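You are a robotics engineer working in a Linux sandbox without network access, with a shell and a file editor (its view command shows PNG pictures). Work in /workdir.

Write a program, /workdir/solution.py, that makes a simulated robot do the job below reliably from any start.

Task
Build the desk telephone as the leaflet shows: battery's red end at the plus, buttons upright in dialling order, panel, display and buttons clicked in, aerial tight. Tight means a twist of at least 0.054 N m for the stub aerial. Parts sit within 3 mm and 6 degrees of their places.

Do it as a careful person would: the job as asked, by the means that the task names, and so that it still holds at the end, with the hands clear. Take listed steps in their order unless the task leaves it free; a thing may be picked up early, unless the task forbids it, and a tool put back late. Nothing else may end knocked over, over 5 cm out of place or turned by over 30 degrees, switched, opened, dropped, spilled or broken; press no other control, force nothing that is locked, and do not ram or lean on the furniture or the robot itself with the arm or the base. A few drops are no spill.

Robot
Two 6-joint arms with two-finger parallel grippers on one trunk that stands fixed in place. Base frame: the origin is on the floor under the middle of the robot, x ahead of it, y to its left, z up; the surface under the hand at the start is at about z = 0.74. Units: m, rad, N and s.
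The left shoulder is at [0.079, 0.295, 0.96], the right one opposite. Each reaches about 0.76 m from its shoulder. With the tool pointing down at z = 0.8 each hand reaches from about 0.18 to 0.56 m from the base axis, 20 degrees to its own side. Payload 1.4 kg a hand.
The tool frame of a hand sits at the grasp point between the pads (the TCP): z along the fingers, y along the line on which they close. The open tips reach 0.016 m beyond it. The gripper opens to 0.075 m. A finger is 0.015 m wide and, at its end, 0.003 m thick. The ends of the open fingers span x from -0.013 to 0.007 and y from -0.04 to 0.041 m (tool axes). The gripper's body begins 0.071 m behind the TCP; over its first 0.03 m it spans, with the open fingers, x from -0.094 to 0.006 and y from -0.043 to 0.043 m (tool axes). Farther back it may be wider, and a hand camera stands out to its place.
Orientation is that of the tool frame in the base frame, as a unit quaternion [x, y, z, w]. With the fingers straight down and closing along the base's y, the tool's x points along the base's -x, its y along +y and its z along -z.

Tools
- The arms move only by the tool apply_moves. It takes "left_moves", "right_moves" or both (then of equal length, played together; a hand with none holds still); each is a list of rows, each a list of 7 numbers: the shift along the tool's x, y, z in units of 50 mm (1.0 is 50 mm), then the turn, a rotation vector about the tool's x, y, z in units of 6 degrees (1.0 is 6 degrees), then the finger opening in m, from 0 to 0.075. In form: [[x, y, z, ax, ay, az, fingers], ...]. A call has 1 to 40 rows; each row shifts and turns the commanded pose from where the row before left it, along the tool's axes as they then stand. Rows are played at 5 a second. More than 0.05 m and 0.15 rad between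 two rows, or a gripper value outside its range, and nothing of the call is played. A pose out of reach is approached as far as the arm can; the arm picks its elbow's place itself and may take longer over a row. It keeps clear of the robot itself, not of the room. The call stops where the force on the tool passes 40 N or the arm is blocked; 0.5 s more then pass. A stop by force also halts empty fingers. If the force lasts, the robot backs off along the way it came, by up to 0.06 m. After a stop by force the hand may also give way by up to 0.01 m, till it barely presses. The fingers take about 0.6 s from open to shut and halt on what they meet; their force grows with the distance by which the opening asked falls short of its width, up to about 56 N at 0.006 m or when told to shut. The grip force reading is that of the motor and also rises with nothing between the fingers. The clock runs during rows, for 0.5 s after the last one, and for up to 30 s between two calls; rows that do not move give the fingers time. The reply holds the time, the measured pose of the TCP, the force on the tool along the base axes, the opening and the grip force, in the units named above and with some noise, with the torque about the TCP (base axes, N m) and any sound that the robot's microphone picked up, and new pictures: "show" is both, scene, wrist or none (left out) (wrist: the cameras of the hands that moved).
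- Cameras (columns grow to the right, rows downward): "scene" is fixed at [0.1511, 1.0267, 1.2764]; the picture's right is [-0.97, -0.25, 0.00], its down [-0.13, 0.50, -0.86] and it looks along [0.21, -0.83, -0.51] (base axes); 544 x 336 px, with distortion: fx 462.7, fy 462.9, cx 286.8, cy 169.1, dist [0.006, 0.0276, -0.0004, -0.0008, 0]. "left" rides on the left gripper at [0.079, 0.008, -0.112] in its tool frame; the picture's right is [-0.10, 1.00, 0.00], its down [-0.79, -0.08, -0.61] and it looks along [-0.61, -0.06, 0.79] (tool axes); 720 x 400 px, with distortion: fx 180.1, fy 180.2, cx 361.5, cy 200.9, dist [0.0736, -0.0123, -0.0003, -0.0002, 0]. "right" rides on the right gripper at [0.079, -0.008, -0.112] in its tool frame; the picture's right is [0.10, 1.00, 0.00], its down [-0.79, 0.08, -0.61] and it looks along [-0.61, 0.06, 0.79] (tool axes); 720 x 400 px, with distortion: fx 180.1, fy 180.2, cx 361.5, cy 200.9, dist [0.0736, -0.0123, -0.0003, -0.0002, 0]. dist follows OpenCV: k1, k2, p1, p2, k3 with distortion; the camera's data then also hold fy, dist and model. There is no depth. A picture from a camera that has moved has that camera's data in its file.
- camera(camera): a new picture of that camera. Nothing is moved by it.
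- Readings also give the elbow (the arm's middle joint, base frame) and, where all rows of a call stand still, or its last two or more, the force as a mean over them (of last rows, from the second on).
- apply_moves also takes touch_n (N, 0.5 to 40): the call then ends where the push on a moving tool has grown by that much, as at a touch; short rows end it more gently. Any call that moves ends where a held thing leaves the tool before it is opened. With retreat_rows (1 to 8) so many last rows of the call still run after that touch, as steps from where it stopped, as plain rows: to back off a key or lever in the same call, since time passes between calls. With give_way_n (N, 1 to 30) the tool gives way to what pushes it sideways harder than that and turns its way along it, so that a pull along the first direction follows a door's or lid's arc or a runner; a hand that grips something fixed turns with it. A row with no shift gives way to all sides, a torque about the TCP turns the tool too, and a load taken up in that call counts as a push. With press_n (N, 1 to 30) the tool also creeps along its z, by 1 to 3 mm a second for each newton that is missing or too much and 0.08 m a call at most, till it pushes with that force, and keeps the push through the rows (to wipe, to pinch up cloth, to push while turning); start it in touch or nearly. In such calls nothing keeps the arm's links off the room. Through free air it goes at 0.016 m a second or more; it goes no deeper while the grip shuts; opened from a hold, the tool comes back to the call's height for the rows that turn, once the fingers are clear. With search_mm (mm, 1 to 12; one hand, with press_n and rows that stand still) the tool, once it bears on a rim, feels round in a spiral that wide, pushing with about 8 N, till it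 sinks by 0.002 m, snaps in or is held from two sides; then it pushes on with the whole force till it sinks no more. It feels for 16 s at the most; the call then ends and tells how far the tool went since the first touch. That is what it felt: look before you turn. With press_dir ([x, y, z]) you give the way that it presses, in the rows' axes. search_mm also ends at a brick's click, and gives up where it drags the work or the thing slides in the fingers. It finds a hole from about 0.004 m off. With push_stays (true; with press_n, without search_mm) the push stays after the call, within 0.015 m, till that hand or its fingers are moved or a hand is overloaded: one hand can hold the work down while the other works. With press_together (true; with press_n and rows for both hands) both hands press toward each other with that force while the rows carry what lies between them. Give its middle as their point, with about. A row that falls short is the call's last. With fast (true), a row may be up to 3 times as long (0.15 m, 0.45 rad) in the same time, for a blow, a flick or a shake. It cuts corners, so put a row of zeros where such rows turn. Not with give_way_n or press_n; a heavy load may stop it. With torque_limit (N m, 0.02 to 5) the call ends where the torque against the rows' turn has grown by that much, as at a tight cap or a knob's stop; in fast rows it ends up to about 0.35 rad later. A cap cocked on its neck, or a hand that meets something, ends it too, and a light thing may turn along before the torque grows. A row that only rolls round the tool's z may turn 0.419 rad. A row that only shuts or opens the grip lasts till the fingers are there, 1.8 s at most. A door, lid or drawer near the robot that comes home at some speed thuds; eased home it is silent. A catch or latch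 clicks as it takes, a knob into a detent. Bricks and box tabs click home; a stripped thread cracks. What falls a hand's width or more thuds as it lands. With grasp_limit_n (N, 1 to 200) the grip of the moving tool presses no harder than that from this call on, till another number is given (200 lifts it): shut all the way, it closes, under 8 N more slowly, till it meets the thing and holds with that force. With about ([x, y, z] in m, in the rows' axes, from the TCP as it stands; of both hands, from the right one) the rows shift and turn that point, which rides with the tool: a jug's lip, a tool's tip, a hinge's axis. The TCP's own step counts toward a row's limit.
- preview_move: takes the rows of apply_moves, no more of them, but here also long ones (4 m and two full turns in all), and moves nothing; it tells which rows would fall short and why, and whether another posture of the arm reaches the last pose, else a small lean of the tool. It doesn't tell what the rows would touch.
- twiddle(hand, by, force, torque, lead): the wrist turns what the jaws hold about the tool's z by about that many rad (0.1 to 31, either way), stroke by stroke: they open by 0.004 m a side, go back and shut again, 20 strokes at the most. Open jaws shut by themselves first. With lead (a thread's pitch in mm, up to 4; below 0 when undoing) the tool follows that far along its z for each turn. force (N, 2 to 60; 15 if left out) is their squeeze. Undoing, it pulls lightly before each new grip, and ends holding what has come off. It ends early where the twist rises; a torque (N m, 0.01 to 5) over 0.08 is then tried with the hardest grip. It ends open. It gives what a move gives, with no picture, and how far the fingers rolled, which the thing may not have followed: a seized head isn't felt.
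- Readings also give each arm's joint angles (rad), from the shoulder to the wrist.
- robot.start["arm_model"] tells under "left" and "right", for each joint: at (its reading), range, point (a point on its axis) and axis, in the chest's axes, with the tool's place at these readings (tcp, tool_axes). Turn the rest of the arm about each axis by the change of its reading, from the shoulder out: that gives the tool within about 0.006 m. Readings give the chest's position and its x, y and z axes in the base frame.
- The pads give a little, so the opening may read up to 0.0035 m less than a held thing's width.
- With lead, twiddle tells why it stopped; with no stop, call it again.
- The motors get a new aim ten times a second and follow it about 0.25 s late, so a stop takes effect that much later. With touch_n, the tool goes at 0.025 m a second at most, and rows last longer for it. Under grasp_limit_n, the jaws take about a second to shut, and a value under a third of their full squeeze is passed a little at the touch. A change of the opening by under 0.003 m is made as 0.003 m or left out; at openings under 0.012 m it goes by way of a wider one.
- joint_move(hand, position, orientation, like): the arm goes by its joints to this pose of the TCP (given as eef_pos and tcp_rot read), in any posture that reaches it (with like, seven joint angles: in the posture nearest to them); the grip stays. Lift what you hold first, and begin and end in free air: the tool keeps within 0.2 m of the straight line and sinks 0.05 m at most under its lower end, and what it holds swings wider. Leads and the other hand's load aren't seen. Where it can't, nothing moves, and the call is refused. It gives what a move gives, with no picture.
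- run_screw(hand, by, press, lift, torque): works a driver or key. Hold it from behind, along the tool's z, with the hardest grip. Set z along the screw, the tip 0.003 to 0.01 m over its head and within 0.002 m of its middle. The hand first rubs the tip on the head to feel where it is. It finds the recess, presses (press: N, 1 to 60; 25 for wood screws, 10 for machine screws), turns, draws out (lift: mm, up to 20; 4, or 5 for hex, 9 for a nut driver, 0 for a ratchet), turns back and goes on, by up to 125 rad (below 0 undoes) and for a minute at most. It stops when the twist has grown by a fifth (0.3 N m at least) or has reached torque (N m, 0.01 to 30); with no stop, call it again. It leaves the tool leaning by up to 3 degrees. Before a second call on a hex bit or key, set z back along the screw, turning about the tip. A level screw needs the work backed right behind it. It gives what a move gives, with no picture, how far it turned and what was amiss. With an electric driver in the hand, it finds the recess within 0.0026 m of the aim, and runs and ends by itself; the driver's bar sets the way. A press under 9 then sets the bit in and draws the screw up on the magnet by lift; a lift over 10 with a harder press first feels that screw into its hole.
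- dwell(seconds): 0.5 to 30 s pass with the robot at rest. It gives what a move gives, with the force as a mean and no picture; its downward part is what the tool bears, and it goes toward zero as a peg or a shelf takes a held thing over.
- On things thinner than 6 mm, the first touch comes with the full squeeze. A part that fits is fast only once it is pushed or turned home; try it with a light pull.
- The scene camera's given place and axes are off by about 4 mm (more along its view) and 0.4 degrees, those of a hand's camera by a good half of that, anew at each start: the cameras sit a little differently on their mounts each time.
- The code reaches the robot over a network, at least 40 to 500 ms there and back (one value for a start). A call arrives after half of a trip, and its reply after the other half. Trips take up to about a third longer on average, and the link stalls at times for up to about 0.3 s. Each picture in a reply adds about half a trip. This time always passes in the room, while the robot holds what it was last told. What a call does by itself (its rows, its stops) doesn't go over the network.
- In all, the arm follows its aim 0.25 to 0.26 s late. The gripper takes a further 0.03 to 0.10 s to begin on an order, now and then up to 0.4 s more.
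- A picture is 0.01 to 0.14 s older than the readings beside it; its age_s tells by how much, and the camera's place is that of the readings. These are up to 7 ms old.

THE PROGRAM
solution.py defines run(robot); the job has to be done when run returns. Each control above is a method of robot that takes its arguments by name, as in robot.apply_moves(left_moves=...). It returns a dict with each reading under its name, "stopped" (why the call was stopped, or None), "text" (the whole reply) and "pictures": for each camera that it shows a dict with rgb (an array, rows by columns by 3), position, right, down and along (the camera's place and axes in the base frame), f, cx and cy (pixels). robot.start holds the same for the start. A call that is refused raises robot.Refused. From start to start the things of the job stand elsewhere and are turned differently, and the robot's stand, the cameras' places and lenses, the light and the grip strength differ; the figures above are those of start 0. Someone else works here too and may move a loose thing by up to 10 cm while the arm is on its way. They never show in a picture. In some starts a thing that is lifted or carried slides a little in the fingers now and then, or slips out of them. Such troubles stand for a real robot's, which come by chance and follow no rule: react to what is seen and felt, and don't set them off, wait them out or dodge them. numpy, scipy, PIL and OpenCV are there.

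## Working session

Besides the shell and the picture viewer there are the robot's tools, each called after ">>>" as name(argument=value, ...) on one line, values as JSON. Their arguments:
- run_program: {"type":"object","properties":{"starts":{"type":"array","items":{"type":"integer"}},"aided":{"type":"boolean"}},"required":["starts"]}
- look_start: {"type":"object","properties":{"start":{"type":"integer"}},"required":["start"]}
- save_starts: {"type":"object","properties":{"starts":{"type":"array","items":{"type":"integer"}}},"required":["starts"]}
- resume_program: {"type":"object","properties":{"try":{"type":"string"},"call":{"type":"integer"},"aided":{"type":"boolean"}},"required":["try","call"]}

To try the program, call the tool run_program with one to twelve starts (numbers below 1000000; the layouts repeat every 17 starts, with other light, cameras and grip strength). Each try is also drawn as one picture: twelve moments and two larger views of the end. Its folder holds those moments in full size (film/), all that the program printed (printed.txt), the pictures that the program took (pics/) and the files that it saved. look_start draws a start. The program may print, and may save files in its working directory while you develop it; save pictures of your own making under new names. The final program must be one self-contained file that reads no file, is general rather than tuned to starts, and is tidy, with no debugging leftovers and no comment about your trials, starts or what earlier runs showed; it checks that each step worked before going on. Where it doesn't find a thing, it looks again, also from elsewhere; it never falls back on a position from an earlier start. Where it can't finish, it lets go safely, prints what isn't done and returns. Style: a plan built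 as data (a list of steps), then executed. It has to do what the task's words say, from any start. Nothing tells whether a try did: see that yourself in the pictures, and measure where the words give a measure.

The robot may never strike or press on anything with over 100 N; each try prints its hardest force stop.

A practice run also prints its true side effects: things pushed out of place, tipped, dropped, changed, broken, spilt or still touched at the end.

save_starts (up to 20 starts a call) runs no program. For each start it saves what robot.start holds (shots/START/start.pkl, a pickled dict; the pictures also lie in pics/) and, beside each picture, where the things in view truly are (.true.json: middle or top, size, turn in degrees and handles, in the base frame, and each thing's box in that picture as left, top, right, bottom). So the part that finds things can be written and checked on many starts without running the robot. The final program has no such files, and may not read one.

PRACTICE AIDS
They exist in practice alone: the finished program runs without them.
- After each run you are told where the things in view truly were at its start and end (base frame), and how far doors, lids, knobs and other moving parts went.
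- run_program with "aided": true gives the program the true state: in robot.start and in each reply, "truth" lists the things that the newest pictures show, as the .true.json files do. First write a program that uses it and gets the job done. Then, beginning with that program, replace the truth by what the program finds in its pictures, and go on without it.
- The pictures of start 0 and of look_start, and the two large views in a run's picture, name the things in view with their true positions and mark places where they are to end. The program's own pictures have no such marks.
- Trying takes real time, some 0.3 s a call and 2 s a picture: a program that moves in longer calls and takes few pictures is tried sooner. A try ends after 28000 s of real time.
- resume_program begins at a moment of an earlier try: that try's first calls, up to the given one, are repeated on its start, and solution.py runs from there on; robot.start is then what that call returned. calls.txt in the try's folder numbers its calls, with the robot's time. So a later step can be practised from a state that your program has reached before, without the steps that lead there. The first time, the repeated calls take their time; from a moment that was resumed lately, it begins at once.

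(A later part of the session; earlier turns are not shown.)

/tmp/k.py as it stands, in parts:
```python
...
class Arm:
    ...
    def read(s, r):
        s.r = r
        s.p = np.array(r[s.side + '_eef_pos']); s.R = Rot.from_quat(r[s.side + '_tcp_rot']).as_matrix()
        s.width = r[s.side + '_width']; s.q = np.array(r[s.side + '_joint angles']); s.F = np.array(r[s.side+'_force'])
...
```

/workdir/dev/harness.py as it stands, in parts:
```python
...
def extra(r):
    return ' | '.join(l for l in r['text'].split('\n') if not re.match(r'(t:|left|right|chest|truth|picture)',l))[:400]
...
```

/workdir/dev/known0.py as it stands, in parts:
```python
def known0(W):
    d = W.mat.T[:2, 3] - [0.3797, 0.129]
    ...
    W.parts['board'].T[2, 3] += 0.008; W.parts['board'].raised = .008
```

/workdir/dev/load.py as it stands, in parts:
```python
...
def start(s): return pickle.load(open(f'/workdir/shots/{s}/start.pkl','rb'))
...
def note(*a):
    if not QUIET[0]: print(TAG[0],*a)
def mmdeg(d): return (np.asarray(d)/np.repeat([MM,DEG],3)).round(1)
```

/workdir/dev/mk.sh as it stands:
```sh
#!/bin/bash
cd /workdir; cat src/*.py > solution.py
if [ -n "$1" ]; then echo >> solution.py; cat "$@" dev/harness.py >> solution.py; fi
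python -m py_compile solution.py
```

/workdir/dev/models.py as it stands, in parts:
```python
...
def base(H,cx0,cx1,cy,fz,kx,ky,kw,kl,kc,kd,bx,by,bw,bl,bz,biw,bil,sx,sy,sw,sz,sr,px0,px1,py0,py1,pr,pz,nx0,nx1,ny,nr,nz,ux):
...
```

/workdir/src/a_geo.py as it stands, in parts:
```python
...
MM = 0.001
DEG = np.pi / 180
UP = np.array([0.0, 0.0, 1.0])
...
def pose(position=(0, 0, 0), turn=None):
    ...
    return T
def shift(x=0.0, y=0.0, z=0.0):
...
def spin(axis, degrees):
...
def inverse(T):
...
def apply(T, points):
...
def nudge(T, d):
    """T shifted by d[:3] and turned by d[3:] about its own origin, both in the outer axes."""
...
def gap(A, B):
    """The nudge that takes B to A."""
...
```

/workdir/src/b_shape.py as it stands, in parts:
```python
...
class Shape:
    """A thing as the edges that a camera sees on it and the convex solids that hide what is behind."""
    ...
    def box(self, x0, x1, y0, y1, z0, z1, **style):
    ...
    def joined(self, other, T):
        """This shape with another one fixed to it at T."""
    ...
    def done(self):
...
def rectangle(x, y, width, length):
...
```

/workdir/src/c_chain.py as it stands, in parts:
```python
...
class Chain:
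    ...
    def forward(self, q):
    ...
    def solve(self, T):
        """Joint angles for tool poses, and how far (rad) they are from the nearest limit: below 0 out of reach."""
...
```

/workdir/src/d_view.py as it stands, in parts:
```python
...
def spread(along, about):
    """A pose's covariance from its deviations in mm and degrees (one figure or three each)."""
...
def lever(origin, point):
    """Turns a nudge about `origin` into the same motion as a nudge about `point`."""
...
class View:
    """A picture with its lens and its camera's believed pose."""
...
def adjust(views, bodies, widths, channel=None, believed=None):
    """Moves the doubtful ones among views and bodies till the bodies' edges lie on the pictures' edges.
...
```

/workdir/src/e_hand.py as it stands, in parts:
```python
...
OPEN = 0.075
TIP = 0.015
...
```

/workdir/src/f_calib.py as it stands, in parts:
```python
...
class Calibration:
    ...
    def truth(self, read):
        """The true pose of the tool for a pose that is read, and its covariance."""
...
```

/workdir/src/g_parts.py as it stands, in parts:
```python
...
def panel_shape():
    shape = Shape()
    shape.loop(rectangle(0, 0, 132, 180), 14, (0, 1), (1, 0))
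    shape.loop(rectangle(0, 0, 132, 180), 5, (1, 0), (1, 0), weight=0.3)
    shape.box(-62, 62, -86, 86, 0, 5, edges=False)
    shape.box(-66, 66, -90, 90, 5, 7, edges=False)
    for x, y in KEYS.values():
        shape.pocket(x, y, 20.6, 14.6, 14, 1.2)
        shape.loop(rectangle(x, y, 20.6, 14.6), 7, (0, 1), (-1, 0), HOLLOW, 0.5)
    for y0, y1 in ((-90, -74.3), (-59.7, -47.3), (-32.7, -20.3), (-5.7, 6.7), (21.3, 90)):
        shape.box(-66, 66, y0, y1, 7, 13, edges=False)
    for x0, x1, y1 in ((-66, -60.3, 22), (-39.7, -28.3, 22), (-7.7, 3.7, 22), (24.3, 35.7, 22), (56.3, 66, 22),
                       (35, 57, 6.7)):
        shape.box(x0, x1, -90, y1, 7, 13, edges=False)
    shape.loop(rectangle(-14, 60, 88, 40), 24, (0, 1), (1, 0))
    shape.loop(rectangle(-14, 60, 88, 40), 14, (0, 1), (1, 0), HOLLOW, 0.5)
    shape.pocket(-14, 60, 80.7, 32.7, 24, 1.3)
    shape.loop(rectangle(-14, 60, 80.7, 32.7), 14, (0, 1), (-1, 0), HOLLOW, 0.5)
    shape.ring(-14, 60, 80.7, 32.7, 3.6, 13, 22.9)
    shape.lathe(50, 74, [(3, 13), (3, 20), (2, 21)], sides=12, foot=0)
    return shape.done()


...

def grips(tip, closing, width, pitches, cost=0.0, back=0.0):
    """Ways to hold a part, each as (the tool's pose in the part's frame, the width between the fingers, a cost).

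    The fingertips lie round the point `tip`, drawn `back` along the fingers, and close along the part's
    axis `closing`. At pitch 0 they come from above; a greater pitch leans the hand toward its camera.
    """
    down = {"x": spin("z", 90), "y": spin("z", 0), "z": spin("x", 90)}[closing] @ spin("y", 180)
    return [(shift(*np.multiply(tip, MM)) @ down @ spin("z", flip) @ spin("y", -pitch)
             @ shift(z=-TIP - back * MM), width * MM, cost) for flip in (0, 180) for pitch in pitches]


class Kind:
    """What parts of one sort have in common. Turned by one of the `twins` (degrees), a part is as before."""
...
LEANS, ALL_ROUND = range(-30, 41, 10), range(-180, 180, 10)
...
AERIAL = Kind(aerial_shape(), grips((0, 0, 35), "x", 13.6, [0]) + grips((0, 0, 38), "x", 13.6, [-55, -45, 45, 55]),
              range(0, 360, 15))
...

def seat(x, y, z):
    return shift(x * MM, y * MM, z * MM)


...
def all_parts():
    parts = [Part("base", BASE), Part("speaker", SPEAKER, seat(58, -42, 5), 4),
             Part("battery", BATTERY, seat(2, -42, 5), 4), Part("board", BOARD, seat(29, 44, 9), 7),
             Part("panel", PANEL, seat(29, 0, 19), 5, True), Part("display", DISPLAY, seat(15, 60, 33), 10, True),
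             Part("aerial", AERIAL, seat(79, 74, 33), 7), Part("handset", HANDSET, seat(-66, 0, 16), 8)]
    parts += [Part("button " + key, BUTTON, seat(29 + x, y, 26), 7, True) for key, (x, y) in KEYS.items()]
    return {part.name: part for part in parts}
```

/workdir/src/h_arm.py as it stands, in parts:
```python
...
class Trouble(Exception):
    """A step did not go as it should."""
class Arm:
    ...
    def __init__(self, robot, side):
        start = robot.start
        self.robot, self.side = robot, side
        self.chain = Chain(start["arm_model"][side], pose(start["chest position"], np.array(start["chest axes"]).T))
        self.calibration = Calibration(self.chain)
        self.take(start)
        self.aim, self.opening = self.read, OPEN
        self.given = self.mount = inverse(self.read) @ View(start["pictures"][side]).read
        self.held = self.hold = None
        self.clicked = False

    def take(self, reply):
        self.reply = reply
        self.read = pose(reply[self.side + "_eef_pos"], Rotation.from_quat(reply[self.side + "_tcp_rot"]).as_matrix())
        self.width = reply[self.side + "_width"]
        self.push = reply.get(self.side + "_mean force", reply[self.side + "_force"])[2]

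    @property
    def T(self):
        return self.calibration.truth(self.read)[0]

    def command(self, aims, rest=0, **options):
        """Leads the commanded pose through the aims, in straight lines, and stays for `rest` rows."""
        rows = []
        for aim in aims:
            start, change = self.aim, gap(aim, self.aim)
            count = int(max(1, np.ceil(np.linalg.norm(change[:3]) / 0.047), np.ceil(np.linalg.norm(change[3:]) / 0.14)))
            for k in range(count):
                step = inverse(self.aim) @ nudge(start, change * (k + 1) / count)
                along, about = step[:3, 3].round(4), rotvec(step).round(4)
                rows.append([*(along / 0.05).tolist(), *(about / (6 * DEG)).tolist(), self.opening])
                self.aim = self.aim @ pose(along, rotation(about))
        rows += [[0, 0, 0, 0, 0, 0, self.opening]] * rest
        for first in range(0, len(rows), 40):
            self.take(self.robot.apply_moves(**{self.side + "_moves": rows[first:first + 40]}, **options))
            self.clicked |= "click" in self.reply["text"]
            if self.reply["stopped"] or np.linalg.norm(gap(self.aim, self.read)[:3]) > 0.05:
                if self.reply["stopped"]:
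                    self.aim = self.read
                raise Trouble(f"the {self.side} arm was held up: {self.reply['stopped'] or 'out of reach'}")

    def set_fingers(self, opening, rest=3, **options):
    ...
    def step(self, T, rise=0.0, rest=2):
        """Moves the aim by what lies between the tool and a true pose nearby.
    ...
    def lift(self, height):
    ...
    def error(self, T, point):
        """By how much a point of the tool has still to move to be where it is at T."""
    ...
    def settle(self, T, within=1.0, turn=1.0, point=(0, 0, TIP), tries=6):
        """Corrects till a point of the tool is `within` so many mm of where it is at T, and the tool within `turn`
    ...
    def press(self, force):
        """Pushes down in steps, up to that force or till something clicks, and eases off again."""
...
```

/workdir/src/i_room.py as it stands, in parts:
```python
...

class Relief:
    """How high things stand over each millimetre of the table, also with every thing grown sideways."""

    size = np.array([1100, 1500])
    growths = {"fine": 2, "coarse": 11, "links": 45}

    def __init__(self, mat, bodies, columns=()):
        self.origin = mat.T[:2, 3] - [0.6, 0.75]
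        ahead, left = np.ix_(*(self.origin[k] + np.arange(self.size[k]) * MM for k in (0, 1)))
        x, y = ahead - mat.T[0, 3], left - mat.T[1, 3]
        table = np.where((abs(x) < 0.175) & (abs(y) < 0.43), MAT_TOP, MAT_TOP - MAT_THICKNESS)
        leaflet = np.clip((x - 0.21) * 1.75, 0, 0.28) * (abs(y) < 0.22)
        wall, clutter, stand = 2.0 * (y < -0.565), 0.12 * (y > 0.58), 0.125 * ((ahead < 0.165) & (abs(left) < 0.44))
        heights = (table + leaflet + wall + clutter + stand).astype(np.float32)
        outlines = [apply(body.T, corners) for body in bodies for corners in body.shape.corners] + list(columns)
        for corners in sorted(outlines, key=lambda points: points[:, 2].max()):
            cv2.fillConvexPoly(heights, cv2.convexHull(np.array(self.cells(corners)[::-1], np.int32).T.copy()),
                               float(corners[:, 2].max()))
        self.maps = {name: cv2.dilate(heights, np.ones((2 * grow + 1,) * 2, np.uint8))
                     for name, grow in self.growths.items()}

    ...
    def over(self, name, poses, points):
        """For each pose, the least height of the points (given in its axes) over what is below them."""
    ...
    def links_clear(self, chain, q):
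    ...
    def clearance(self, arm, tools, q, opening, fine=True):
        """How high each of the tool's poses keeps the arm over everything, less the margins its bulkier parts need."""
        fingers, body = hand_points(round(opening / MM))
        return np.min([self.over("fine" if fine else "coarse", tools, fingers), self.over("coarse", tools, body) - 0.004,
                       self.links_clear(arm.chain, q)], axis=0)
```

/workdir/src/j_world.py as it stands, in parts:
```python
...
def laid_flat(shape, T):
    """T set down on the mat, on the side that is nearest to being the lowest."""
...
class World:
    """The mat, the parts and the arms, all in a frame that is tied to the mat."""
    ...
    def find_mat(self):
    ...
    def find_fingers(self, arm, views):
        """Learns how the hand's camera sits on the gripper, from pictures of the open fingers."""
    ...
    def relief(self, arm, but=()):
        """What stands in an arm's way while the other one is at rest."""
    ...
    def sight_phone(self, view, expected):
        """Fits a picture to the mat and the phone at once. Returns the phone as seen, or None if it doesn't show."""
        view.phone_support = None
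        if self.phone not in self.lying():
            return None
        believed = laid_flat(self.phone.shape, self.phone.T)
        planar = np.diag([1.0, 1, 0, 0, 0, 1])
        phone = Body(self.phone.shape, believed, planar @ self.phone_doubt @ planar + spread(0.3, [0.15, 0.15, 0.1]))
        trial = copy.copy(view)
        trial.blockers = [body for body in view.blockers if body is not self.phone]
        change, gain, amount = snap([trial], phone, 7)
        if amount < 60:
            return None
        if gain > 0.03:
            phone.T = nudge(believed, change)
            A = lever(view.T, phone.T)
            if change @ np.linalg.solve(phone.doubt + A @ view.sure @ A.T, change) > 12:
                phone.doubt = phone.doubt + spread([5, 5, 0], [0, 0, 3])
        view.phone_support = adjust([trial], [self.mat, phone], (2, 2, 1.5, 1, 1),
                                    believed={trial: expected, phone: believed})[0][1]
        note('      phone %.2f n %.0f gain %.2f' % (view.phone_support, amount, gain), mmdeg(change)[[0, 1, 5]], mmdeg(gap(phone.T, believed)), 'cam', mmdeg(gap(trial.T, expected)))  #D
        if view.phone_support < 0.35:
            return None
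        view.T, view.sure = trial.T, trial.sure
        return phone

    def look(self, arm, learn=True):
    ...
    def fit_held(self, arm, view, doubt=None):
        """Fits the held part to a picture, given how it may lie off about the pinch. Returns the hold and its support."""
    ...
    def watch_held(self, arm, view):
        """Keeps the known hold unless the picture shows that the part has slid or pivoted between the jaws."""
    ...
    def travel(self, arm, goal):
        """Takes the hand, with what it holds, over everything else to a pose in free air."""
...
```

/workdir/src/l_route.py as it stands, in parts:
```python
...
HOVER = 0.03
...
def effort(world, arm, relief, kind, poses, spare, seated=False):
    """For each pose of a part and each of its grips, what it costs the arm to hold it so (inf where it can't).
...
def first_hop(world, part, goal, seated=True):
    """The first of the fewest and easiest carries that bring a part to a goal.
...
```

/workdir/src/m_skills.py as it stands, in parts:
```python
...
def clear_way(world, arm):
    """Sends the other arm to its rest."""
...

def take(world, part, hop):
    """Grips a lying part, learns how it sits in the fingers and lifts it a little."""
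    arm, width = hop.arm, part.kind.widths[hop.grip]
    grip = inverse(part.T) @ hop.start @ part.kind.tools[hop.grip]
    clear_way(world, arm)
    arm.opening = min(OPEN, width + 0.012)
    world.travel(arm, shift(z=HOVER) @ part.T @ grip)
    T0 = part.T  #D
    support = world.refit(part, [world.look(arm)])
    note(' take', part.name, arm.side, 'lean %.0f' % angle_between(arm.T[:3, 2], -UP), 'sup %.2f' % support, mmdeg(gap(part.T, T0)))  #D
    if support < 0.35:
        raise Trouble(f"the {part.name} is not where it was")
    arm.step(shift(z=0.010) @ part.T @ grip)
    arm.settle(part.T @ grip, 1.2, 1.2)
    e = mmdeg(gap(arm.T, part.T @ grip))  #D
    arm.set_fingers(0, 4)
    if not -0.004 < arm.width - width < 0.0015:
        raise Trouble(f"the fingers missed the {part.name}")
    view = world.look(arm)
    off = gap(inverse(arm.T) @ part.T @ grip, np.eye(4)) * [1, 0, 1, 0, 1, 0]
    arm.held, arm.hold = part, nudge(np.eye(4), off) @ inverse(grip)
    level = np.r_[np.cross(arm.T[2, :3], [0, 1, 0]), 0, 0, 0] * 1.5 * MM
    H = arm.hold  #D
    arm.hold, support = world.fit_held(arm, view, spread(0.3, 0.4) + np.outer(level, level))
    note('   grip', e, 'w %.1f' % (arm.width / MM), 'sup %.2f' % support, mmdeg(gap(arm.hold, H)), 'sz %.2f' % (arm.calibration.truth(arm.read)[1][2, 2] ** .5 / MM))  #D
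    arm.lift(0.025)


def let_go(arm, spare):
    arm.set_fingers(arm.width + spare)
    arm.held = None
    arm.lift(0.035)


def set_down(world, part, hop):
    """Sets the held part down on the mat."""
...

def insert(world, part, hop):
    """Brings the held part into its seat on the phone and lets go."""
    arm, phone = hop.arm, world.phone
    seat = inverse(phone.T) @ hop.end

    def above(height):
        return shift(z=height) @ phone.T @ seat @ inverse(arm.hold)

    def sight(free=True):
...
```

```bash
cd /workdir; python - <<'E'
p='src/j_world.py'; s=open(p).read()
s=s.replace('''        if gain > 0.03:
            phone.T = nudge(believed, change)
            A = lever(view.T, phone.T)
            if change @ np.linalg.solve(phone.doubt + A @ view.sure @ A.T, change) > 12:
                phone.doubt = phone.doubt + spread([5, 5, 0], [0, 0, 3])
''','''        A = lever(view.T, phone.T)
        likely = change @ np.linalg.solve(phone.doubt + A @ view.sure @ A.T, change) < 12
        if gain > 0.03 and (likely or gain * amount > 25):
            phone.T = nudge(believed, change)
            phone.doubt = phone.doubt + spread([5, 5, 0], [0, 0, 3]) * (not likely)
''')
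open(p,'w').write(s)

p='src/g_parts.py'; s=open(p).read()
s=s.replace('seat(29, 0, 19), 5, True','seat(29, 0, 19.8), 4.4, True').replace('seat(15, 60, 33)','seat(15, 60, 33.8)').replace('seat(79, 74, 33)','seat(79, 74, 33.8)').replace('y, 26), 7','y, 26.8), 7')
s=s.replace('''rectangle(0, 0, 132, 180), 5, (1, 0)''','rectangle(0, 0, 132, 180), 4.4, (1, 0)').replace('-86, 86, 0, 5, e','-86, 86, 0, 4.4, e').replace('-90, 90, 5, 7, e','-90, 90, 4.4, 7, e')
s=s.replace('''

def seat(''','''SPOT = Kind(spot_shape(), [way for lean in LEANS for way in grips((0, 0, 6.5 * abs(np.sin(lean * DEG))), "y", 0, [lean])],
            range(0, 180, 15))


def seat(''')
s=s.replace('''def grips(''','''def spot_shape():
    shape = Shape()
    shape.box(-1, 1, -1, 1, -1, 0)
    return shape.done()


def grips(''')
open(p,'w').write(s)

p='src/i_room.py'; s=open(p).read()
s=s.replace('''        return np.min([self.over("fine" if fine else "coarse", tools, fingers), self.over("coarse", tools, body) - 0.004,
                       self.links_clear(arm.chain, q)], axis=0)''','''        read = arm.chain.forward(q)
        corners = body @ read[:, :3, :3].transpose(0, 2, 1) + read[:, None, :3, 3]
        off_stand = np.linalg.norm(np.maximum(corners[..., ::2] - STAND, 0), axis=-1).min(1) - 0.02
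        return np.min([self.over("fine" if fine else "coarse", tools, fingers), self.over("coarse", tools, body) - 0.004,
                       self.links_clear(arm.chain, q), off_stand], axis=0)''')
s=s.replace('''class Relief:''','''STAND = 0.16, 0.857  # how far ahead and how high the robot's own platform reaches


class Relief:''')
s=s.replace('''0.125 * ((ahead < 0.165) & (abs(left) < 0.44))''','''0.12 * ((ahead < STAND[0]) & (abs(left) < 0.44))''')
open(p,'w').write(s)

p='src/h_arm.py'; s=open(p).read()
s=s.replace('''        self.clicked = False
''','''        self.sounds = ""
''').replace('''            self.clicked |= "click" in self.reply["text"]
''','').replace('''        self.width = reply''','''        self.sounds += reply.get("heard") or ""
        self.width = reply''')
s=s.replace('''        self.take(start)
        self.aim''','''        self.sounds = ""
        self.take(start)
        self.aim''').replace('''        self.held = self.hold = None
        self.sounds = ""
''','''        self.held = self.hold = None
''')
s=s.replace('''    def command(''','''    @property
    def clicked(self):
        return "snap" in self.sounds or "click" in self.sounds

    def command(''')
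s+='''
    def feel(self, force, free_lag):
        """Feels round for the opening under the held part. The aim creeps meanwhile, so it is estimated anew."""
        self.take(self.robot.apply_moves(**{self.side + "_moves": [[0, 0, 0, 0, 0, 0, self.opening]] * 2},
                                         press_n=force, search_mm=5, press_dir=(-self.T[2, :3]).tolist()))
        note('      feel', self.reply['stopped'], self.reply.get(self.side + '_mean force'), extra(self.reply), 'aim-read', mmdeg(gap(self.aim, self.read)))  #D
        if self.reply["stopped"] and "measured" in self.reply["stopped"]:
            self.aim = self.read
        else:
            self.aim = pose(self.read[:3, 3] + free_lag - UP * max(self.push, 0) / 2000, self.aim[:3, :3])
'''
open(p,'w').write(s)

p='src/m_skills.py'; s=open(p).read()
s=s.replace('''def take(world''','''def headroom(part, T, tool):
    """How far the tool has to rise for the fingers to be well above a part at T."""
    return max(HOVER, apply(T, part.shape.hull)[:, 2].max() + 0.022 - apply(tool, (0, 0, TIP))[2])


def take(world''')
s=s.replace('''    arm.opening = min(OPEN, width + 0.012)
    world.travel(arm, shift(z=HOVER) @ part.T @ grip)''','''    arm.opening = min(OPEN, width + (0.03 if part.kind is AERIAL and part.T[2, 2] > 0.9 else 0.012))
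    world.travel(arm, shift(z=headroom(part, part.T, part.T @ grip)) @ part.T @ grip)''')
s=s.replace('''    arm.hold, support = world.fit_held(arm, view, spread(0.3, 0.4) + np.outer(level, level))''','''    upright = np.r_[arm.T[2, :3], 0, 0, 0] * np.sqrt(arm.calibration.truth(arm.read)[1][2, 2])
    arm.hold, support = world.fit_held(arm, view, spread(0.3, 0.4) + np.outer(level, level) + np.outer(upright, upright))''')
s=s.replace('''    arm.held = None
    arm.lift(0.035)''','''    part, arm.held = arm.held, None
    arm.lift(headroom(part, arm.T @ arm.hold, arm.T))''')
a=s.index('def insert(')
s=s[:a]+'''def insert(world, part, hop, wrong=(0, 0)):
    """Brings the held part into its seat on the phone."""
    arm, phone = hop.arm, world.phone
    seat = inverse(phone.T) @ hop.end

    def above(height):
        return shift(z=height) @ phone.T @ seat @ inverse(arm.hold)

    def sight(free=True):
        """Looks at the phone and the held part; returns how the part lies off its seat."""
        view = world.look(arm, free)
        world.watch_held(arm, view)
        off = gap(view.T @ inverse(arm.mount) @ arm.hold, phone.T @ seat)
        note('    sight off', mmdeg(off), 'push', arm.push)  #D
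        return off

    world.travel(arm, above(part.depth + 0.016))
    sight()
    for attempt in range(4):
        arm.step(above(part.depth + 0.005), 0.008 * (attempt > 0))
        sight()
        n = world.robot.n  #D
        arm.settle(shift(*np.multiply(wrong, MM * (attempt == 0))) @ above(part.depth + 0.003), 0.6, 0.8, arm.hold[:3, 3])
        note('    settled in', world.robot.n - n, mmdeg(gap(arm.T @ arm.hold, above(part.depth + 0.003) @ arm.hold)))  #D
        arm.sounds, lag = "", arm.aim[:3, 3] - arm.read[:3, 3]
        arm.step(shift(z=arm.error(above(part.depth - 0.0055), arm.hold[:3, 3])[2]) @ arm.T)
        note('    kin', mmdeg(gap(arm.T @ arm.hold, above(0) @ arm.hold)), extra(arm.reply), 'lag', lag / MM)  #D
        if sight(False)[2] < part.depth - 0.002:
            break
        arm.feel(8, lag)
        if sight(False)[2] < part.depth - 0.002:
            break
        arm.lift(0.012)
    else:
        raise Trouble(f"the {part.name} does not go in")
    arm.press(26 if part.clicks else 5)
    sight(False)  #D


def leave(world, part, arm):
    """Lets go of a part in its seat, which from now on counts as one with the phone."""
    phone = world.phone
    let_go(arm, 0.007)
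    note('   lag', (arm.aim[:3, 3] - arm.read[:3, 3]) / MM)  #D
    part.T = phone.T @ part.seat
    view = world.look(arm); part.T = phone.T @ part.seat; view.blockers = [phone]; s1 = adjust([view], [part], (1,))[0][0]; part.doubt = spread(2, 3)  #D
    s2 = adjust([view], [part], (3, 2, 1.5, 1, 1))[0][0]; part.doubt = None; note('   done seated %.2f free %.2f' % (s1, s2), mmdeg(gap(part.T, phone.T @ part.seat)))  #D
    phone.shape, part.fitted = phone.shape.joined(part.shape, part.seat), True


def poke(world, point, force):
    """Presses on a point of the phone with the shut fingertips. Returns whether something clicked."""
    arms, poses = list(world.arms.values()), world.phone.T @ shift(*point) @ SPOT.twins
    costs = np.array([effort(world, arm, world.relief(arm), SPOT, poses, 0.0, True) for arm in arms])
    if not np.isfinite(costs.min()):
        raise Trouble("no hand can press there")
    a, twin, grip = np.unravel_index(costs.argmin(), costs.shape)
    arm, touch = arms[a], inverse(world.phone.T) @ poses[twin] @ SPOT.tools[grip]
    clear_way(world, arm)
    arm.opening = 0.0
    world.travel(arm, shift(z=HOVER) @ world.phone.T @ touch)
    world.look(arm)
    arm.settle(shift(z=0.006) @ world.phone.T @ touch, 1.5, 3)
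    arm.sounds = ""
    arm.step(shift(z=-0.006) @ arm.T)
    arm.press(force)
    arm.lift(HOVER)
    return arm.clicked
'''
open(p,'w').write(s)
E
cat > dev/ex11.py <<'E'
def begin(robot):
    W = World(robot); W.find_mat(); known0(W)
    for side, spots in (('right', [(.33, -.15, .86, 10), (.42, -.22, .84, -20), (.36, -.05, .84, 40)]), ('left', [(.36, .42, .88, 0), (.45, .3, .84, 20), (.38, .2, .86, -30)])):
        arm = W.arms[side]; clear_way(W, arm); vs = [View(W.robot.start['pictures'][side])]
        for x, y, z, yaw in spots: W.travel(arm, shift(x, y, z) @ spin('z', yaw) @ spin('y', 180)); vs.append(W.look(arm))
        W.find_fingers(arm, vs)
    return W
def fit(W, name, wrong=(0, 0)):
    part = W.parts[name]
    for _ in range(5):
        hop = first_hop(W, part, W.phone.T @ part.seat); take(W, part, hop)
        if hop.release is None: break
        set_down(W, part, hop)
    arm = hop.arm
    if part.kind is not AERIAL:
        insert(W, part, hop, wrong); return leave(W, part, arm)
    above = lambda h: shift(z=h) @ hop.end @ inverse(P0) @ W.phone.T @ inverse(arm.hold) if False else shift(z=h) @ W.phone.T @ S @ inverse(arm.hold)
    S = inverse(W.phone.T) @ hop.end
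    def sight(free=True):
        v = W.look(arm, free); W.watch_held(arm, v); note('  aer off', mmdeg(gap(v.T @ inverse(arm.mount) @ arm.hold, W.phone.T @ S)), arm.push)
    W.travel(arm, above(.024)); sight(); arm.step(above(.012)); sight(); arm.settle(above(.010), .6, .8, arm.hold[:3, 3])
    for k in range(6):
        arm.step(shift(z=-.0025) @ arm.T); note('  down', mmdeg(gap(arm.T @ arm.hold, W.phone.T @ S)), arm.push, extra(arm.reply))
        if arm.push > 4: break
    sight(False)
    for k in range(4):
        lag = gap(arm.aim, arm.read); R0 = arm.read
        r = W.robot.twiddle(hand=arm.side, by=6.3, force=20, torque=0.07, lead=1.0); arm.take(r)
        note('  twiddle', r['stopped'], extra(r), {k: v for k, v in r.items() if not k.startswith(('left', 'right', 'chest', 'text', 'pict'))}, mmdeg(gap(arm.read, R0)), 'lag0', mmdeg(lag), 'w', arm.width, r[arm.side + '_wrist_torque'], r[arm.side + '_force'])
        W.robot.camera(camera=arm.side)
        arm.aim = nudge(arm.read, lag)
    arm.opening = .03; arm.set_fingers(.03); leave(W, part, arm)
def main(robot):
    W = begin(robot); base = W.phone
    goal = laid_flat(base.shape, shift(-.06, .015) @ base.T @ spin('z', 0))
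    hop = first_hop(W, base, goal, False); note('hop', hop.cost, hop.grip, hop.release)
    take(W, base, hop); set_down(W, base, hop._replace(release=hop.grip)); W.phone_doubt = spread(5, 3); W.look(hop.arm)
    for n, w in (('speaker', (2.8, 0)), ('battery', (0, 2.8)), ('board', (-2, 2)), ('panel', (2, -2))): fit(W, n, w)
    note('poke', poke(W, seat(27, 0.5, 33.8)[:3, 3], 20))
    for n, w in (('display', (2, 2)), ('button 5', (-2.5, 0)), ('aerial', (0, 0)), ('button 6', (0, 2.5))): fit(W, n, w)
E
dev/mk.sh dev/known0.py dev/ex11.py
```

```text
(no output)
```

>>> run_program(starts=[0,17,34])

```text
start 0: the program ran to its end; ended at 79 s after 51 calls; force stops 0; side effects: none; picture: runs/015_start0/film.png
truly, at the start (base frame, m): telephone base middle [0.381, 0.135, 0.758], turned -94.0 degrees; phone cell pack middle [0.211, 0.363, 0.752], turned -109.0 degrees; round loudspeaker middle [0.425, 0.558, 0.753], turned -55.0 degrees; main circuit board middle [0.498, -0.075, 0.759], turned -90.0 degrees; cordless handset middle [0.365, 0.448, 0.764], turned -90.0 degrees; keypad panel middle [0.365, 0.33, 0.758], turned -90.0 degrees; display unit middle [0.509, -0.261, 0.755], turned -55.0 degrees; number one button middle [0.273, -0.199, 0.753], turned -132.0 degrees; number two button middle [0.344, -0.098, 0.753], turned 53.0 degrees; number three button middle [0.231, -0.085, 0.753], turned -68.0 degrees; number four button middle [0.364, -0.175, 0.753], turned 78.0 degrees; number five button middle [0.31, -0.082, 0.754], turned -97.0 degrees; number six button middle [0.414, -0.03, 0.754], turned -82.0 degrees; call button middle [0.324, 0.002, 0.753], turned 57.0 degrees; number seven button middle [0.38, -0.123, 0.753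], turned 91.0 degrees; number eight button middle [0.232, 0.058, 0.753], turned 148.0 degrees
truly, at the end (base frame, m): telephone base middle [0.316, 0.151, 0.764], turned -94.0 degrees; phone cell pack middle [0.211, 0.363, 0.752], turned -109.0 degrees; round loudspeaker middle [0.271, 0.101, 0.77], turned -150.0 degrees; main circuit board middle [0.498, -0.075, 0.759], turned -90.0 degrees; cordless handset middle [0.365, 0.448, 0.764], turned -90.0 degrees; keypad panel middle [0.365, 0.33, 0.758], turned -90.0 degrees; display unit middle [0.509, -0.261, 0.755], turned -55.0 degrees; number one button middle [0.273, -0.199, 0.753], turned -132.0 degrees; number two button middle [0.344, -0.098, 0.753], turned 53.0 degrees; number three button middle [0.231, -0.085, 0.753], turned -68.0 degrees; number four button middle [0.364, -0.175, 0.753], turned 78.0 degrees; number five button middle [0.31, -0.082, 0.754], turned -97.0 degrees; number six button middle [0.414, -0.03, 0.754], turned -82.0 degrees; call button middle [0.324, 0.002, 0.753], turned 57.0 degrees; number seven button middle [0.38, -0.123, 0.753], turned 91.0 degrees; number eight button middle [0.231, 0.059, 0.753], turned 148.0 degrees
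^^^^^^^^^^
  File "solution.py", line 901, in command
    raise Trouble(f"the {self.side} arm was held up: {self.reply['stopped'] or 'out of reach'}")
<run_path>.Trouble: the left arm was held up: stopped in row 2 (left hand): the held thing left the tool; the commanded pose is now the measured one

calls 51 cpu 4

start 17: the program ran to its end; ended at 94 s after 59 calls; force stops 0; side effects: dp battery is still touched; picture: runs/015_start17/film.png
truly, at the start (base frame, m): telephone base middle [0.381, 0.135, 0.758], turned -94.0 degrees; phone cell pack middle [0.211, 0.363, 0.752], turned -109.0 degrees; round loudspeaker middle [0.425, 0.558, 0.753], turned -55.0 degrees; main circuit board middle [0.498, -0.075, 0.759], turned -90.0 degrees; cordless handset middle [0.365, 0.448, 0.764], turned -90.0 degrees; keypad panel middle [0.365, 0.33, 0.758], turned -90.0 degrees; display unit middle [0.509, -0.261, 0.755], turned -55.0 degrees; number one button middle [0.273, -0.199, 0.753], turned -132.0 degrees; number two button middle [0.344, -0.098, 0.753], turned 53.0 degrees; number three button middle [0.231, -0.085, 0.753], turned -68.0 degrees; number four button middle [0.364, -0.175, 0.753], turned 78.0 degrees; number five button middle [0.31, -0.082, 0.754], turned -97.0 degrees; number six button middle [0.414, -0.03, 0.754], turned -82.0 degrees; call button middle [0.324, 0.002, 0.753], turned 57.0 degrees; number seven button middle [0.38, -0.123, 0.753], turned 91.0 degrees; number eight button middle [0.232, 0.058, 0.753], turned 148.0 degrees
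truly, at the end (base frame, m): telephone base middle [0.316, 0.154, 0.764], turned -95.0 degrees; phone cell pack middle [0.207, 0.367, 0.752], turned -109.0 degrees; round loudspeaker middle [0.275, 0.1, 0.77], turned -154.0 degrees; main circuit board middle [0.498, -0.075, 0.759], turned -90.0 degrees; cordless handset middle [0.365, 0.448, 0.764], turned -90.0 degrees; keypad panel middle [0.365, 0.33, 0.758], turned -90.0 degrees; display unit middle [0.509, -0.261, 0.755], turned -55.0 degrees; number one button middle [0.273, -0.199, 0.753], turned -132.0 degrees; number two button middle [0.344, -0.098, 0.753], turned 53.0 degrees; number three button middle [0.231, -0.085, 0.753], turned -68.0 degrees; number four button middle [0.364, -0.175, 0.753], turned 78.0 degrees; number five button middle [0.31, -0.082, 0.754], turned -97.0 degrees; number six button middle [0.414, -0.03, 0.754], turned -82.0 degrees; call button middle [0.324, 0.002, 0.753], turned 57.0 degrees; number seven button middle [0.38, -0.123, 0.753], turned 91.0 degrees; number eight button middle [0.229, 0.058, 0.753], turned 148.0 degrees
le
    self.step(T if askew else shift(*gain * error) @ self.T, 0.008)
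    ~~~~~~~~~^^^^^^^^^^^^^^^^^^^^^^^^^^^^^^^^^^^^^^^^^^^^^^^^^^^^^^
  File "solution.py", line 917, in step
    raise Trouble(f"something is in the {self.side} hand's way")
<run_path>.Trouble: something is in the left hand's way

calls 59 cpu 5

start 34: the program ran to its end; ended at 75 s after 47 calls; force stops 1, the hardest at 45 N; side effects: dp speaker is still touched; picture: runs/015_start34/film.png
truly, at the start (base frame, m): telephone base middle [0.381, 0.135, 0.758], turned -94.0 degrees; phone cell pack middle [0.211, 0.363, 0.752], turned -109.0 degrees; round loudspeaker middle [0.425, 0.558, 0.753], turned -55.0 degrees; main circuit board middle [0.498, -0.075, 0.759], turned -90.0 degrees; cordless handset middle [0.365, 0.448, 0.764], turned -90.0 degrees; keypad panel middle [0.365, 0.33, 0.758], turned -90.0 degrees; display unit middle [0.509, -0.261, 0.755], turned -55.0 degrees; number one button middle [0.273, -0.199, 0.753], turned -132.0 degrees; number two button middle [0.344, -0.098, 0.753], turned 53.0 degrees; number three button middle [0.231, -0.085, 0.753], turned -68.0 degrees; number four button middle [0.364, -0.175, 0.753], turned 78.0 degrees; number five button middle [0.31, -0.082, 0.754], turned -97.0 degrees; number six button middle [0.414, -0.03, 0.754], turned -82.0 degrees; call button middle [0.324, 0.002, 0.753], turned 57.0 degrees; number seven button middle [0.38, -0.123, 0.753], turned 91.0 degrees; number eight button middle [0.232, 0.058, 0.753], turned 148.0 degrees
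truly, at the end (base frame, m): telephone base middle [0.315, 0.153, 0.764], turned -94.0 degrees; phone cell pack middle [0.211, 0.363, 0.752], turned -109.0 degrees; round loudspeaker middle [0.269, 0.099, 0.767], turned -153.0 degrees; main circuit board middle [0.498, -0.075, 0.759], turned -90.0 degrees; cordless handset middle [0.365, 0.448, 0.764], turned -90.0 degrees; keypad panel middle [0.365, 0.33, 0.758], turned -90.0 degrees; display unit middle [0.509, -0.261, 0.755], turned -55.0 degrees; number one button middle [0.273, -0.199, 0.753], turned -132.0 degrees; number two button middle [0.344, -0.098, 0.753], turned 53.0 degrees; number three button middle [0.231, -0.085, 0.753], turned -68.0 degrees; number four button middle [0.364, -0.175, 0.753], turned 78.0 degrees; number five button middle [0.31, -0.082, 0.754], turned -97.0 degrees; number six button middle [0.414, -0.03, 0.754], turned -82.0 degrees; call button middle [0.324, 0.002, 0.753], turned 57.0 degrees; number seven button middle [0.38, -0.123, 0.753], turned 91.0 degrees; number eight button middle [0.232, 0.058, 0.753], turned 148.0 degrees
 raise Trouble(f"the {self.side} arm was held up: {self.reply['stopped'] or 'out of reach'}")
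<run_path>.Trouble: the left arm was held up: stopped in row 3 (left hand): the force on the tool passed its limit at 45 N (the readings are from after the stop); the commanded pose is now the measured one

calls 47 cpu 4
```

```bash
cd /workdir; grep -v "  phone" runs/015_start17/notes.txt | cut -c1-420 | head -30; python dev/pv.py 015_start17 2 1 0,0,720,400 $(grep camera runs/015_start17/calls.txt | awk '{print $1}' | sed -n 7,10p)
```

```text
#14 hop 3.586136785635009e-06 35 None
#16  take base left lean 1 sup 0.79 [ 0.2 -2.2 -0.5  0.   0.  -0. ]
#20    grip [ 0.8  0.3  0.9  0.   0.4 -0.2] w 2.6 sup 0.78 [-0.3  0.1  0.5 -0.3 -0.  -0.2] sz 0.59
#23       held 0.67 -> 0.74 [ 0.1  0.   0.2 -0.1 -0.   0.1]
#25    put z 0.8 2.64 tilt 1
#30  take speaker left lean 0 sup 0.75 [ 0.   5.3 -0.1 -0.6 -0.   4.5]
#35    grip [-0.6 -0.2 -1.5  0.   0.3  0.4] w 20.2 sup 0.69 [-1.1  0.1  0.   0.1 -0.2  0. ] sz 0.91
#38       held 0.65 -> 0.69 [-0.3 -0.1  0.3 -0.1 -1.5 -0. ]
#38     sight off [-1.8 -0.3 20.9 -0.2  0.5  0.5] push 0.6
#40       held 0.54 -> 0.57 [-0.5 -0.2  0.6  0.  -1.7 -0. ]
#40     sight off [-2.3  1.3 10.9  0.3  0.3  0.3] push 5.09
#46     settled in 6 [ 4.   0.9  0.2  1.4 -1.8 -0.6]
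#47     kin [ 1.8  4.8  2.8  2.4 -1.4 -0.5]  lag [-7.13 -0.32 -8.51]
#48       held 0.59 -> 0.71 [-0.4 -0.1 -0.2 -0.  -3.  -0. ]
#48     sight off [ 7.2 -0.3  0.7 -1.7 -1.   0.3] push 35.03
#50       held 0.68 -> 0.70 [ 0.1 -0.  -0.2 -0.1 -0.9 -0. ]
#50     sight off [ 7.3 -0.3  0.5 -1.7 -0.6  0.4] push 34.9
#52    lag [-2.15  4.1   2.84]
#53    done seated 0.18 free 0.31 [-1.8  1.2 -0.1 -1.  -3.2 -0.3]
#55  take battery left lean 19 sup 0.43 [-5.2 -5.8 -0.1 -0.1  0.2 -1.3]
#59 Traceback (most recent call last):
  File "solution.py", line 1494, in run
    try: main(R)
         ~~~~^^^
  File "solution.py", line 1472, in main
    for n, w in (('speaker', (2.8, 0)), ('battery', (0, 2.8)), ('board', (-2, 2)), ('panel', (2, -2))): fit(W, n, w)
                                                                                                        ~~~^^^^^^^^^
  File "solution.py", line 1445, in fit
    hop = first_hop(W, part, W.phone.T @ part.seat); take(W, part, hop)
                                                     ~~~~^^^^^^^^^^^^^^
```

View /tmp/a.png

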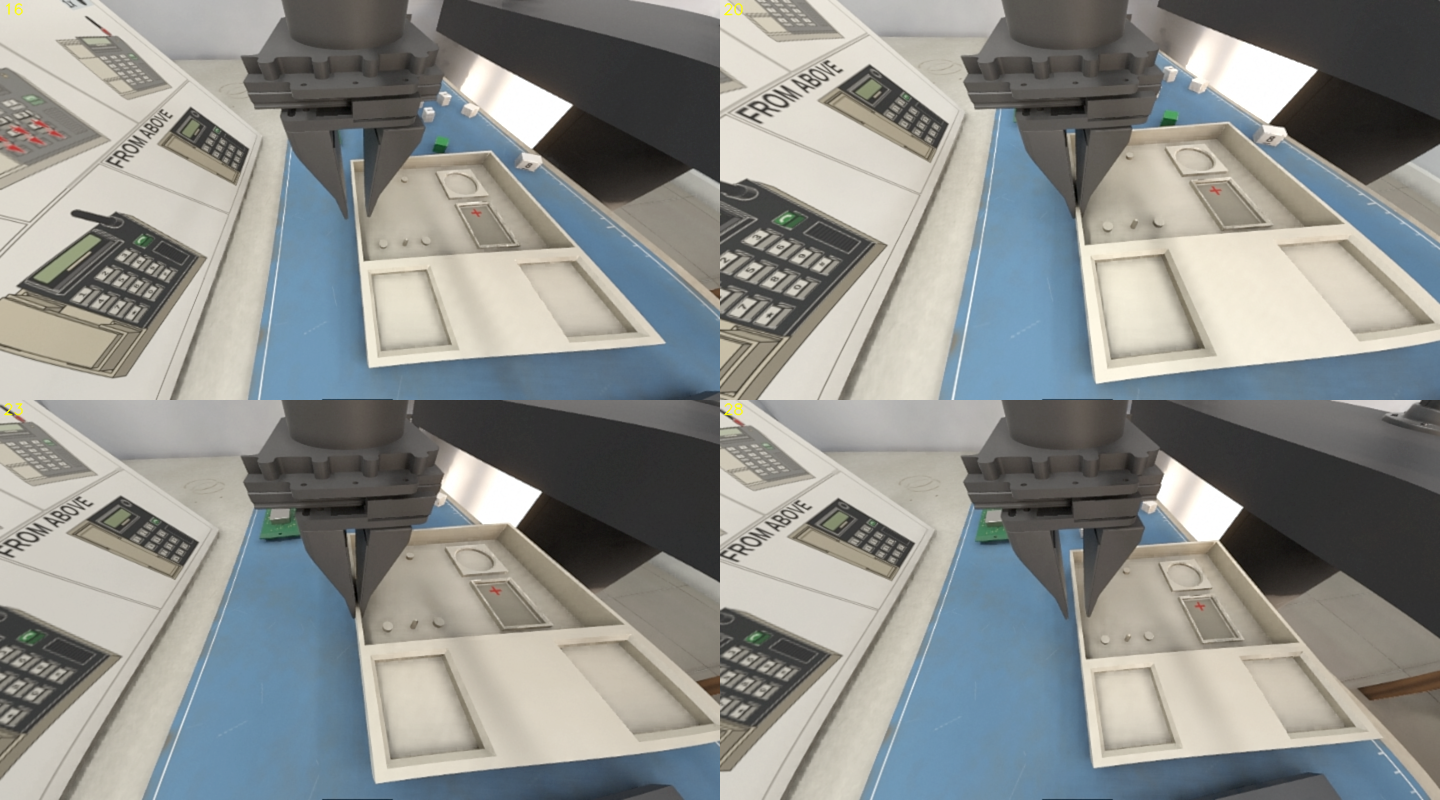

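```bash
cd /workdir; sed -i 's/shift(-.06, .015) @ base.T @ spin(.z., 0)/shift(-.02, .012) @ base.T @ spin("z", 4)/' dev/ex11.py; python - <<'E'
p='src/h_arm.py'; s=open(p).read()
s=s.replace('''                self.step(T if askew else shift(*gain * error) @ self.T, 0.008)
''','''                self.step(T if askew else shift(*gain * error) @ self.T, 0.008)
                if self.push > 12:
                    raise Trouble(f"the {self.side} hand came down on something")
''')
open(p,'w').write(s)
E
dev/mk.sh dev/known0.py dev/ex11.py
```

```text
(no output)
```

>>> run_program(starts=[0,17,34])

```text
start 0: the program ran to its end; ended at 216 s after 123 calls; force stops 0; side effects: none; picture: runs/016_start0/film.png
truly, at the start (base frame, m): telephone base middle [0.381, 0.135, 0.758], turned -94.0 degrees; phone cell pack middle [0.211, 0.363, 0.752], turned -109.0 degrees; round loudspeaker middle [0.425, 0.558, 0.753], turned -55.0 degrees; main circuit board middle [0.498, -0.075, 0.759], turned -90.0 degrees; cordless handset middle [0.365, 0.448, 0.764], turned -90.0 degrees; keypad panel middle [0.365, 0.33, 0.758], turned -90.0 degrees; display unit middle [0.509, -0.261, 0.755], turned -55.0 degrees; number one button middle [0.273, -0.199, 0.753], turned -132.0 degrees; number two button middle [0.344, -0.098, 0.753], turned 53.0 degrees; number three button middle [0.231, -0.085, 0.753], turned -68.0 degrees; number four button middle [0.364, -0.175, 0.753], turned 78.0 degrees; number five button middle [0.31, -0.082, 0.754], turned -97.0 degrees; number six button middle [0.414, -0.03, 0.754], turned -82.0 degrees; call button middle [0.324, 0.002, 0.753], turned 57.0 degrees; number seven button middle [0.38, -0.123, 0.753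], turned 91.0 degrees; number eight button middle [0.232, 0.058, 0.753], turned 148.0 degrees
truly, at the end (base frame, m): telephone base middle [0.363, 0.146, 0.758], turned -90.0 degrees; phone cell pack middle [0.321, 0.143, 0.757], turned -90.0 degrees; round loudspeaker middle [0.322, 0.088, 0.758], turned -150.0 degrees; main circuit board middle [0.407, 0.125, 0.764], turned -92.0 degrees; cordless handset middle [0.365, 0.448, 0.764], turned -90.0 degrees; keypad panel middle [0.365, 0.33, 0.758], turned -90.0 degrees; display unit middle [0.509, -0.261, 0.755], turned -55.0 degrees; number one button middle [0.273, -0.199, 0.753], turned -132.0 degrees; number two button middle [0.344, -0.098, 0.753], turned 53.0 degrees; number three button middle [0.231, -0.085, 0.753], turned -68.0 degrees; number four button middle [0.364, -0.175, 0.753], turned 78.0 degrees; number five button middle [0.31, -0.082, 0.754], turned -97.0 degrees; number six button middle [0.414, -0.03, 0.754], turned -82.0 degrees; call button middle [0.324, 0.002, 0.753], turned 57.0 degrees; number seven button middle [0.38, -0.123, 0.753], turned 91.0 degrees; number eight button middle [0.232, 0.058, 0.753], turned 148.0 degrees
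and(aims + [arm.calibration.reading(goal)])
    ~~~~~~~~~~~^^^^^^^^^^^^^^^^^^^^^^^^^^^^^^^^^^^^^^^^
  File "solution.py", line 901, in command
    raise Trouble(f"the {self.side} arm was held up: {self.reply['stopped'] or 'out of reach'}")
<run_path>.Trouble: the right arm was held up: out of reach

calls 123 cpu 10

start 17: the program ran to its end; ended at 76 s after 52 calls; force stops 0; side effects: dp battery is still touched; picture: runs/016_start17/film.png
truly, at the start (base frame, m): telephone base middle [0.381, 0.135, 0.758], turned -94.0 degrees; phone cell pack middle [0.211, 0.363, 0.752], turned -109.0 degrees; round loudspeaker middle [0.425, 0.558, 0.753], turned -55.0 degrees; main circuit board middle [0.498, -0.075, 0.759], turned -90.0 degrees; cordless handset middle [0.365, 0.448, 0.764], turned -90.0 degrees; keypad panel middle [0.365, 0.33, 0.758], turned -90.0 degrees; display unit middle [0.509, -0.261, 0.755], turned -55.0 degrees; number one button middle [0.273, -0.199, 0.753], turned -132.0 degrees; number two button middle [0.344, -0.098, 0.753], turned 53.0 degrees; number three button middle [0.231, -0.085, 0.753], turned -68.0 degrees; number four button middle [0.364, -0.175, 0.753], turned 78.0 degrees; number five button middle [0.31, -0.082, 0.754], turned -97.0 degrees; number six button middle [0.414, -0.03, 0.754], turned -82.0 degrees; call button middle [0.324, 0.002, 0.753], turned 57.0 degrees; number seven button middle [0.38, -0.123, 0.753], turned 91.0 degrees; number eight button middle [0.232, 0.058, 0.753], turned 148.0 degrees
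truly, at the end (base frame, m): telephone base middle [0.364, 0.147, 0.758], turned -90.0 degrees; phone cell pack middle [0.21, 0.364, 0.752], turned -109.0 degrees; round loudspeaker middle [0.322, 0.089, 0.758], turned -146.0 degrees; main circuit board middle [0.498, -0.075, 0.759], turned -90.0 degrees; cordless handset middle [0.365, 0.448, 0.764], turned -90.0 degrees; keypad panel middle [0.365, 0.33, 0.758], turned -90.0 degrees; display unit middle [0.509, -0.261, 0.755], turned -55.0 degrees; number one button middle [0.273, -0.199, 0.753], turned -132.0 degrees; number two button middle [0.344, -0.098, 0.753], turned 53.0 degrees; number three button middle [0.231, -0.085, 0.753], turned -68.0 degrees; number four button middle [0.364, -0.175, 0.753], turned 78.0 degrees; number five button middle [0.31, -0.082, 0.754], turned -97.0 degrees; number six button middle [0.414, -0.03, 0.754], turned -82.0 degrees; call button middle [0.324, 0.002, 0.753], turned 57.0 degrees; number seven button middle [0.38, -0.123, 0.753], turned 91.0 degrees; number eight button middle [0.232, 0.058, 0.753], turned 148.0 degrees
^^^^^^^^^^^^^
  File "solution.py", line 1322, in take
    arm.settle(part.T @ grip, 1.2, 1.2)
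    ~~~~~~~~~~^^^^^^^^^^^^^^^^^^^^^^^^^
  File "solution.py", line 939, in settle
    raise Trouble(f"the {self.side} hand came down on something")
<run_path>.Trouble: the left hand came down on something

calls 52 cpu 5

start 34: the program ran to its end; ended at 266 s after 143 calls; force stops 0; side effects: none; picture: runs/016_start34/film.png
truly, at the start (base frame, m): telephone base middle [0.381, 0.135, 0.758], turned -94.0 degrees; phone cell pack middle [0.211, 0.363, 0.752], turned -109.0 degrees; round loudspeaker middle [0.425, 0.558, 0.753], turned -55.0 degrees; main circuit board middle [0.498, -0.075, 0.759], turned -90.0 degrees; cordless handset middle [0.365, 0.448, 0.764], turned -90.0 degrees; keypad panel middle [0.365, 0.33, 0.758], turned -90.0 degrees; display unit middle [0.509, -0.261, 0.755], turned -55.0 degrees; number one button middle [0.273, -0.199, 0.753], turned -132.0 degrees; number two button middle [0.344, -0.098, 0.753], turned 53.0 degrees; number three button middle [0.231, -0.085, 0.753], turned -68.0 degrees; number four button middle [0.364, -0.175, 0.753], turned 78.0 degrees; number five button middle [0.31, -0.082, 0.754], turned -97.0 degrees; number six button middle [0.414, -0.03, 0.754], turned -82.0 degrees; call button middle [0.324, 0.002, 0.753], turned 57.0 degrees; number seven button middle [0.38, -0.123, 0.753], turned 91.0 degrees; number eight button middle [0.232, 0.058, 0.753], turned 148.0 degrees
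truly, at the end (base frame, m): telephone base middle [0.362, 0.144, 0.758], turned -91.0 degrees; cordless handset middle [0.28, 0.48, 0.764], turned -88.0 degrees; keypad panel middle [0.379, 0.097, 0.782], turned -92.0 degrees; display unit middle [0.509, -0.261, 0.755], turned -55.0 degrees; number one button middle [0.273, -0.199, 0.753], turned -132.0 degrees; number two button middle [0.344, -0.098, 0.753], turned 53.0 degrees; number three button middle [0.231, -0.085, 0.753], turned -68.0 degrees; number four button middle [0.364, -0.175, 0.753], turned 78.0 degrees; number five button middle [0.31, -0.082, 0.754], turned -97.0 degrees; number six button middle [0.414, -0.03, 0.754], turned -82.0 degrees; call button middle [0.324, 0.002, 0.753], turned 57.0 degrees; number seven button middle [0.38, -0.123, 0.753], turned 91.0 degrees; number eight button middle [0.232, 0.058, 0.753], turned 148.0 degrees; number nine button middle [0.31, -0.186, 0.754], turned -83.0 degrees; star button middle [0.362, -0.03, 0.754], turned -93.0 degrees; number zero button middle [0.31, -0.134, 0.754], turned -90.0 degrees
le
    self.step(T if askew else shift(*gain * error) @ self.T, 0.008)
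    ~~~~~~~~~^^^^^^^^^^^^^^^^^^^^^^^^^^^^^^^^^^^^^^^^^^^^^^^^^^^^^^
  File "solution.py", line 917, in step
    raise Trouble(f"something is in the {self.side} hand's way")
<run_path>.Trouble: something is in the left hand's way

calls 143 cpu 11
```

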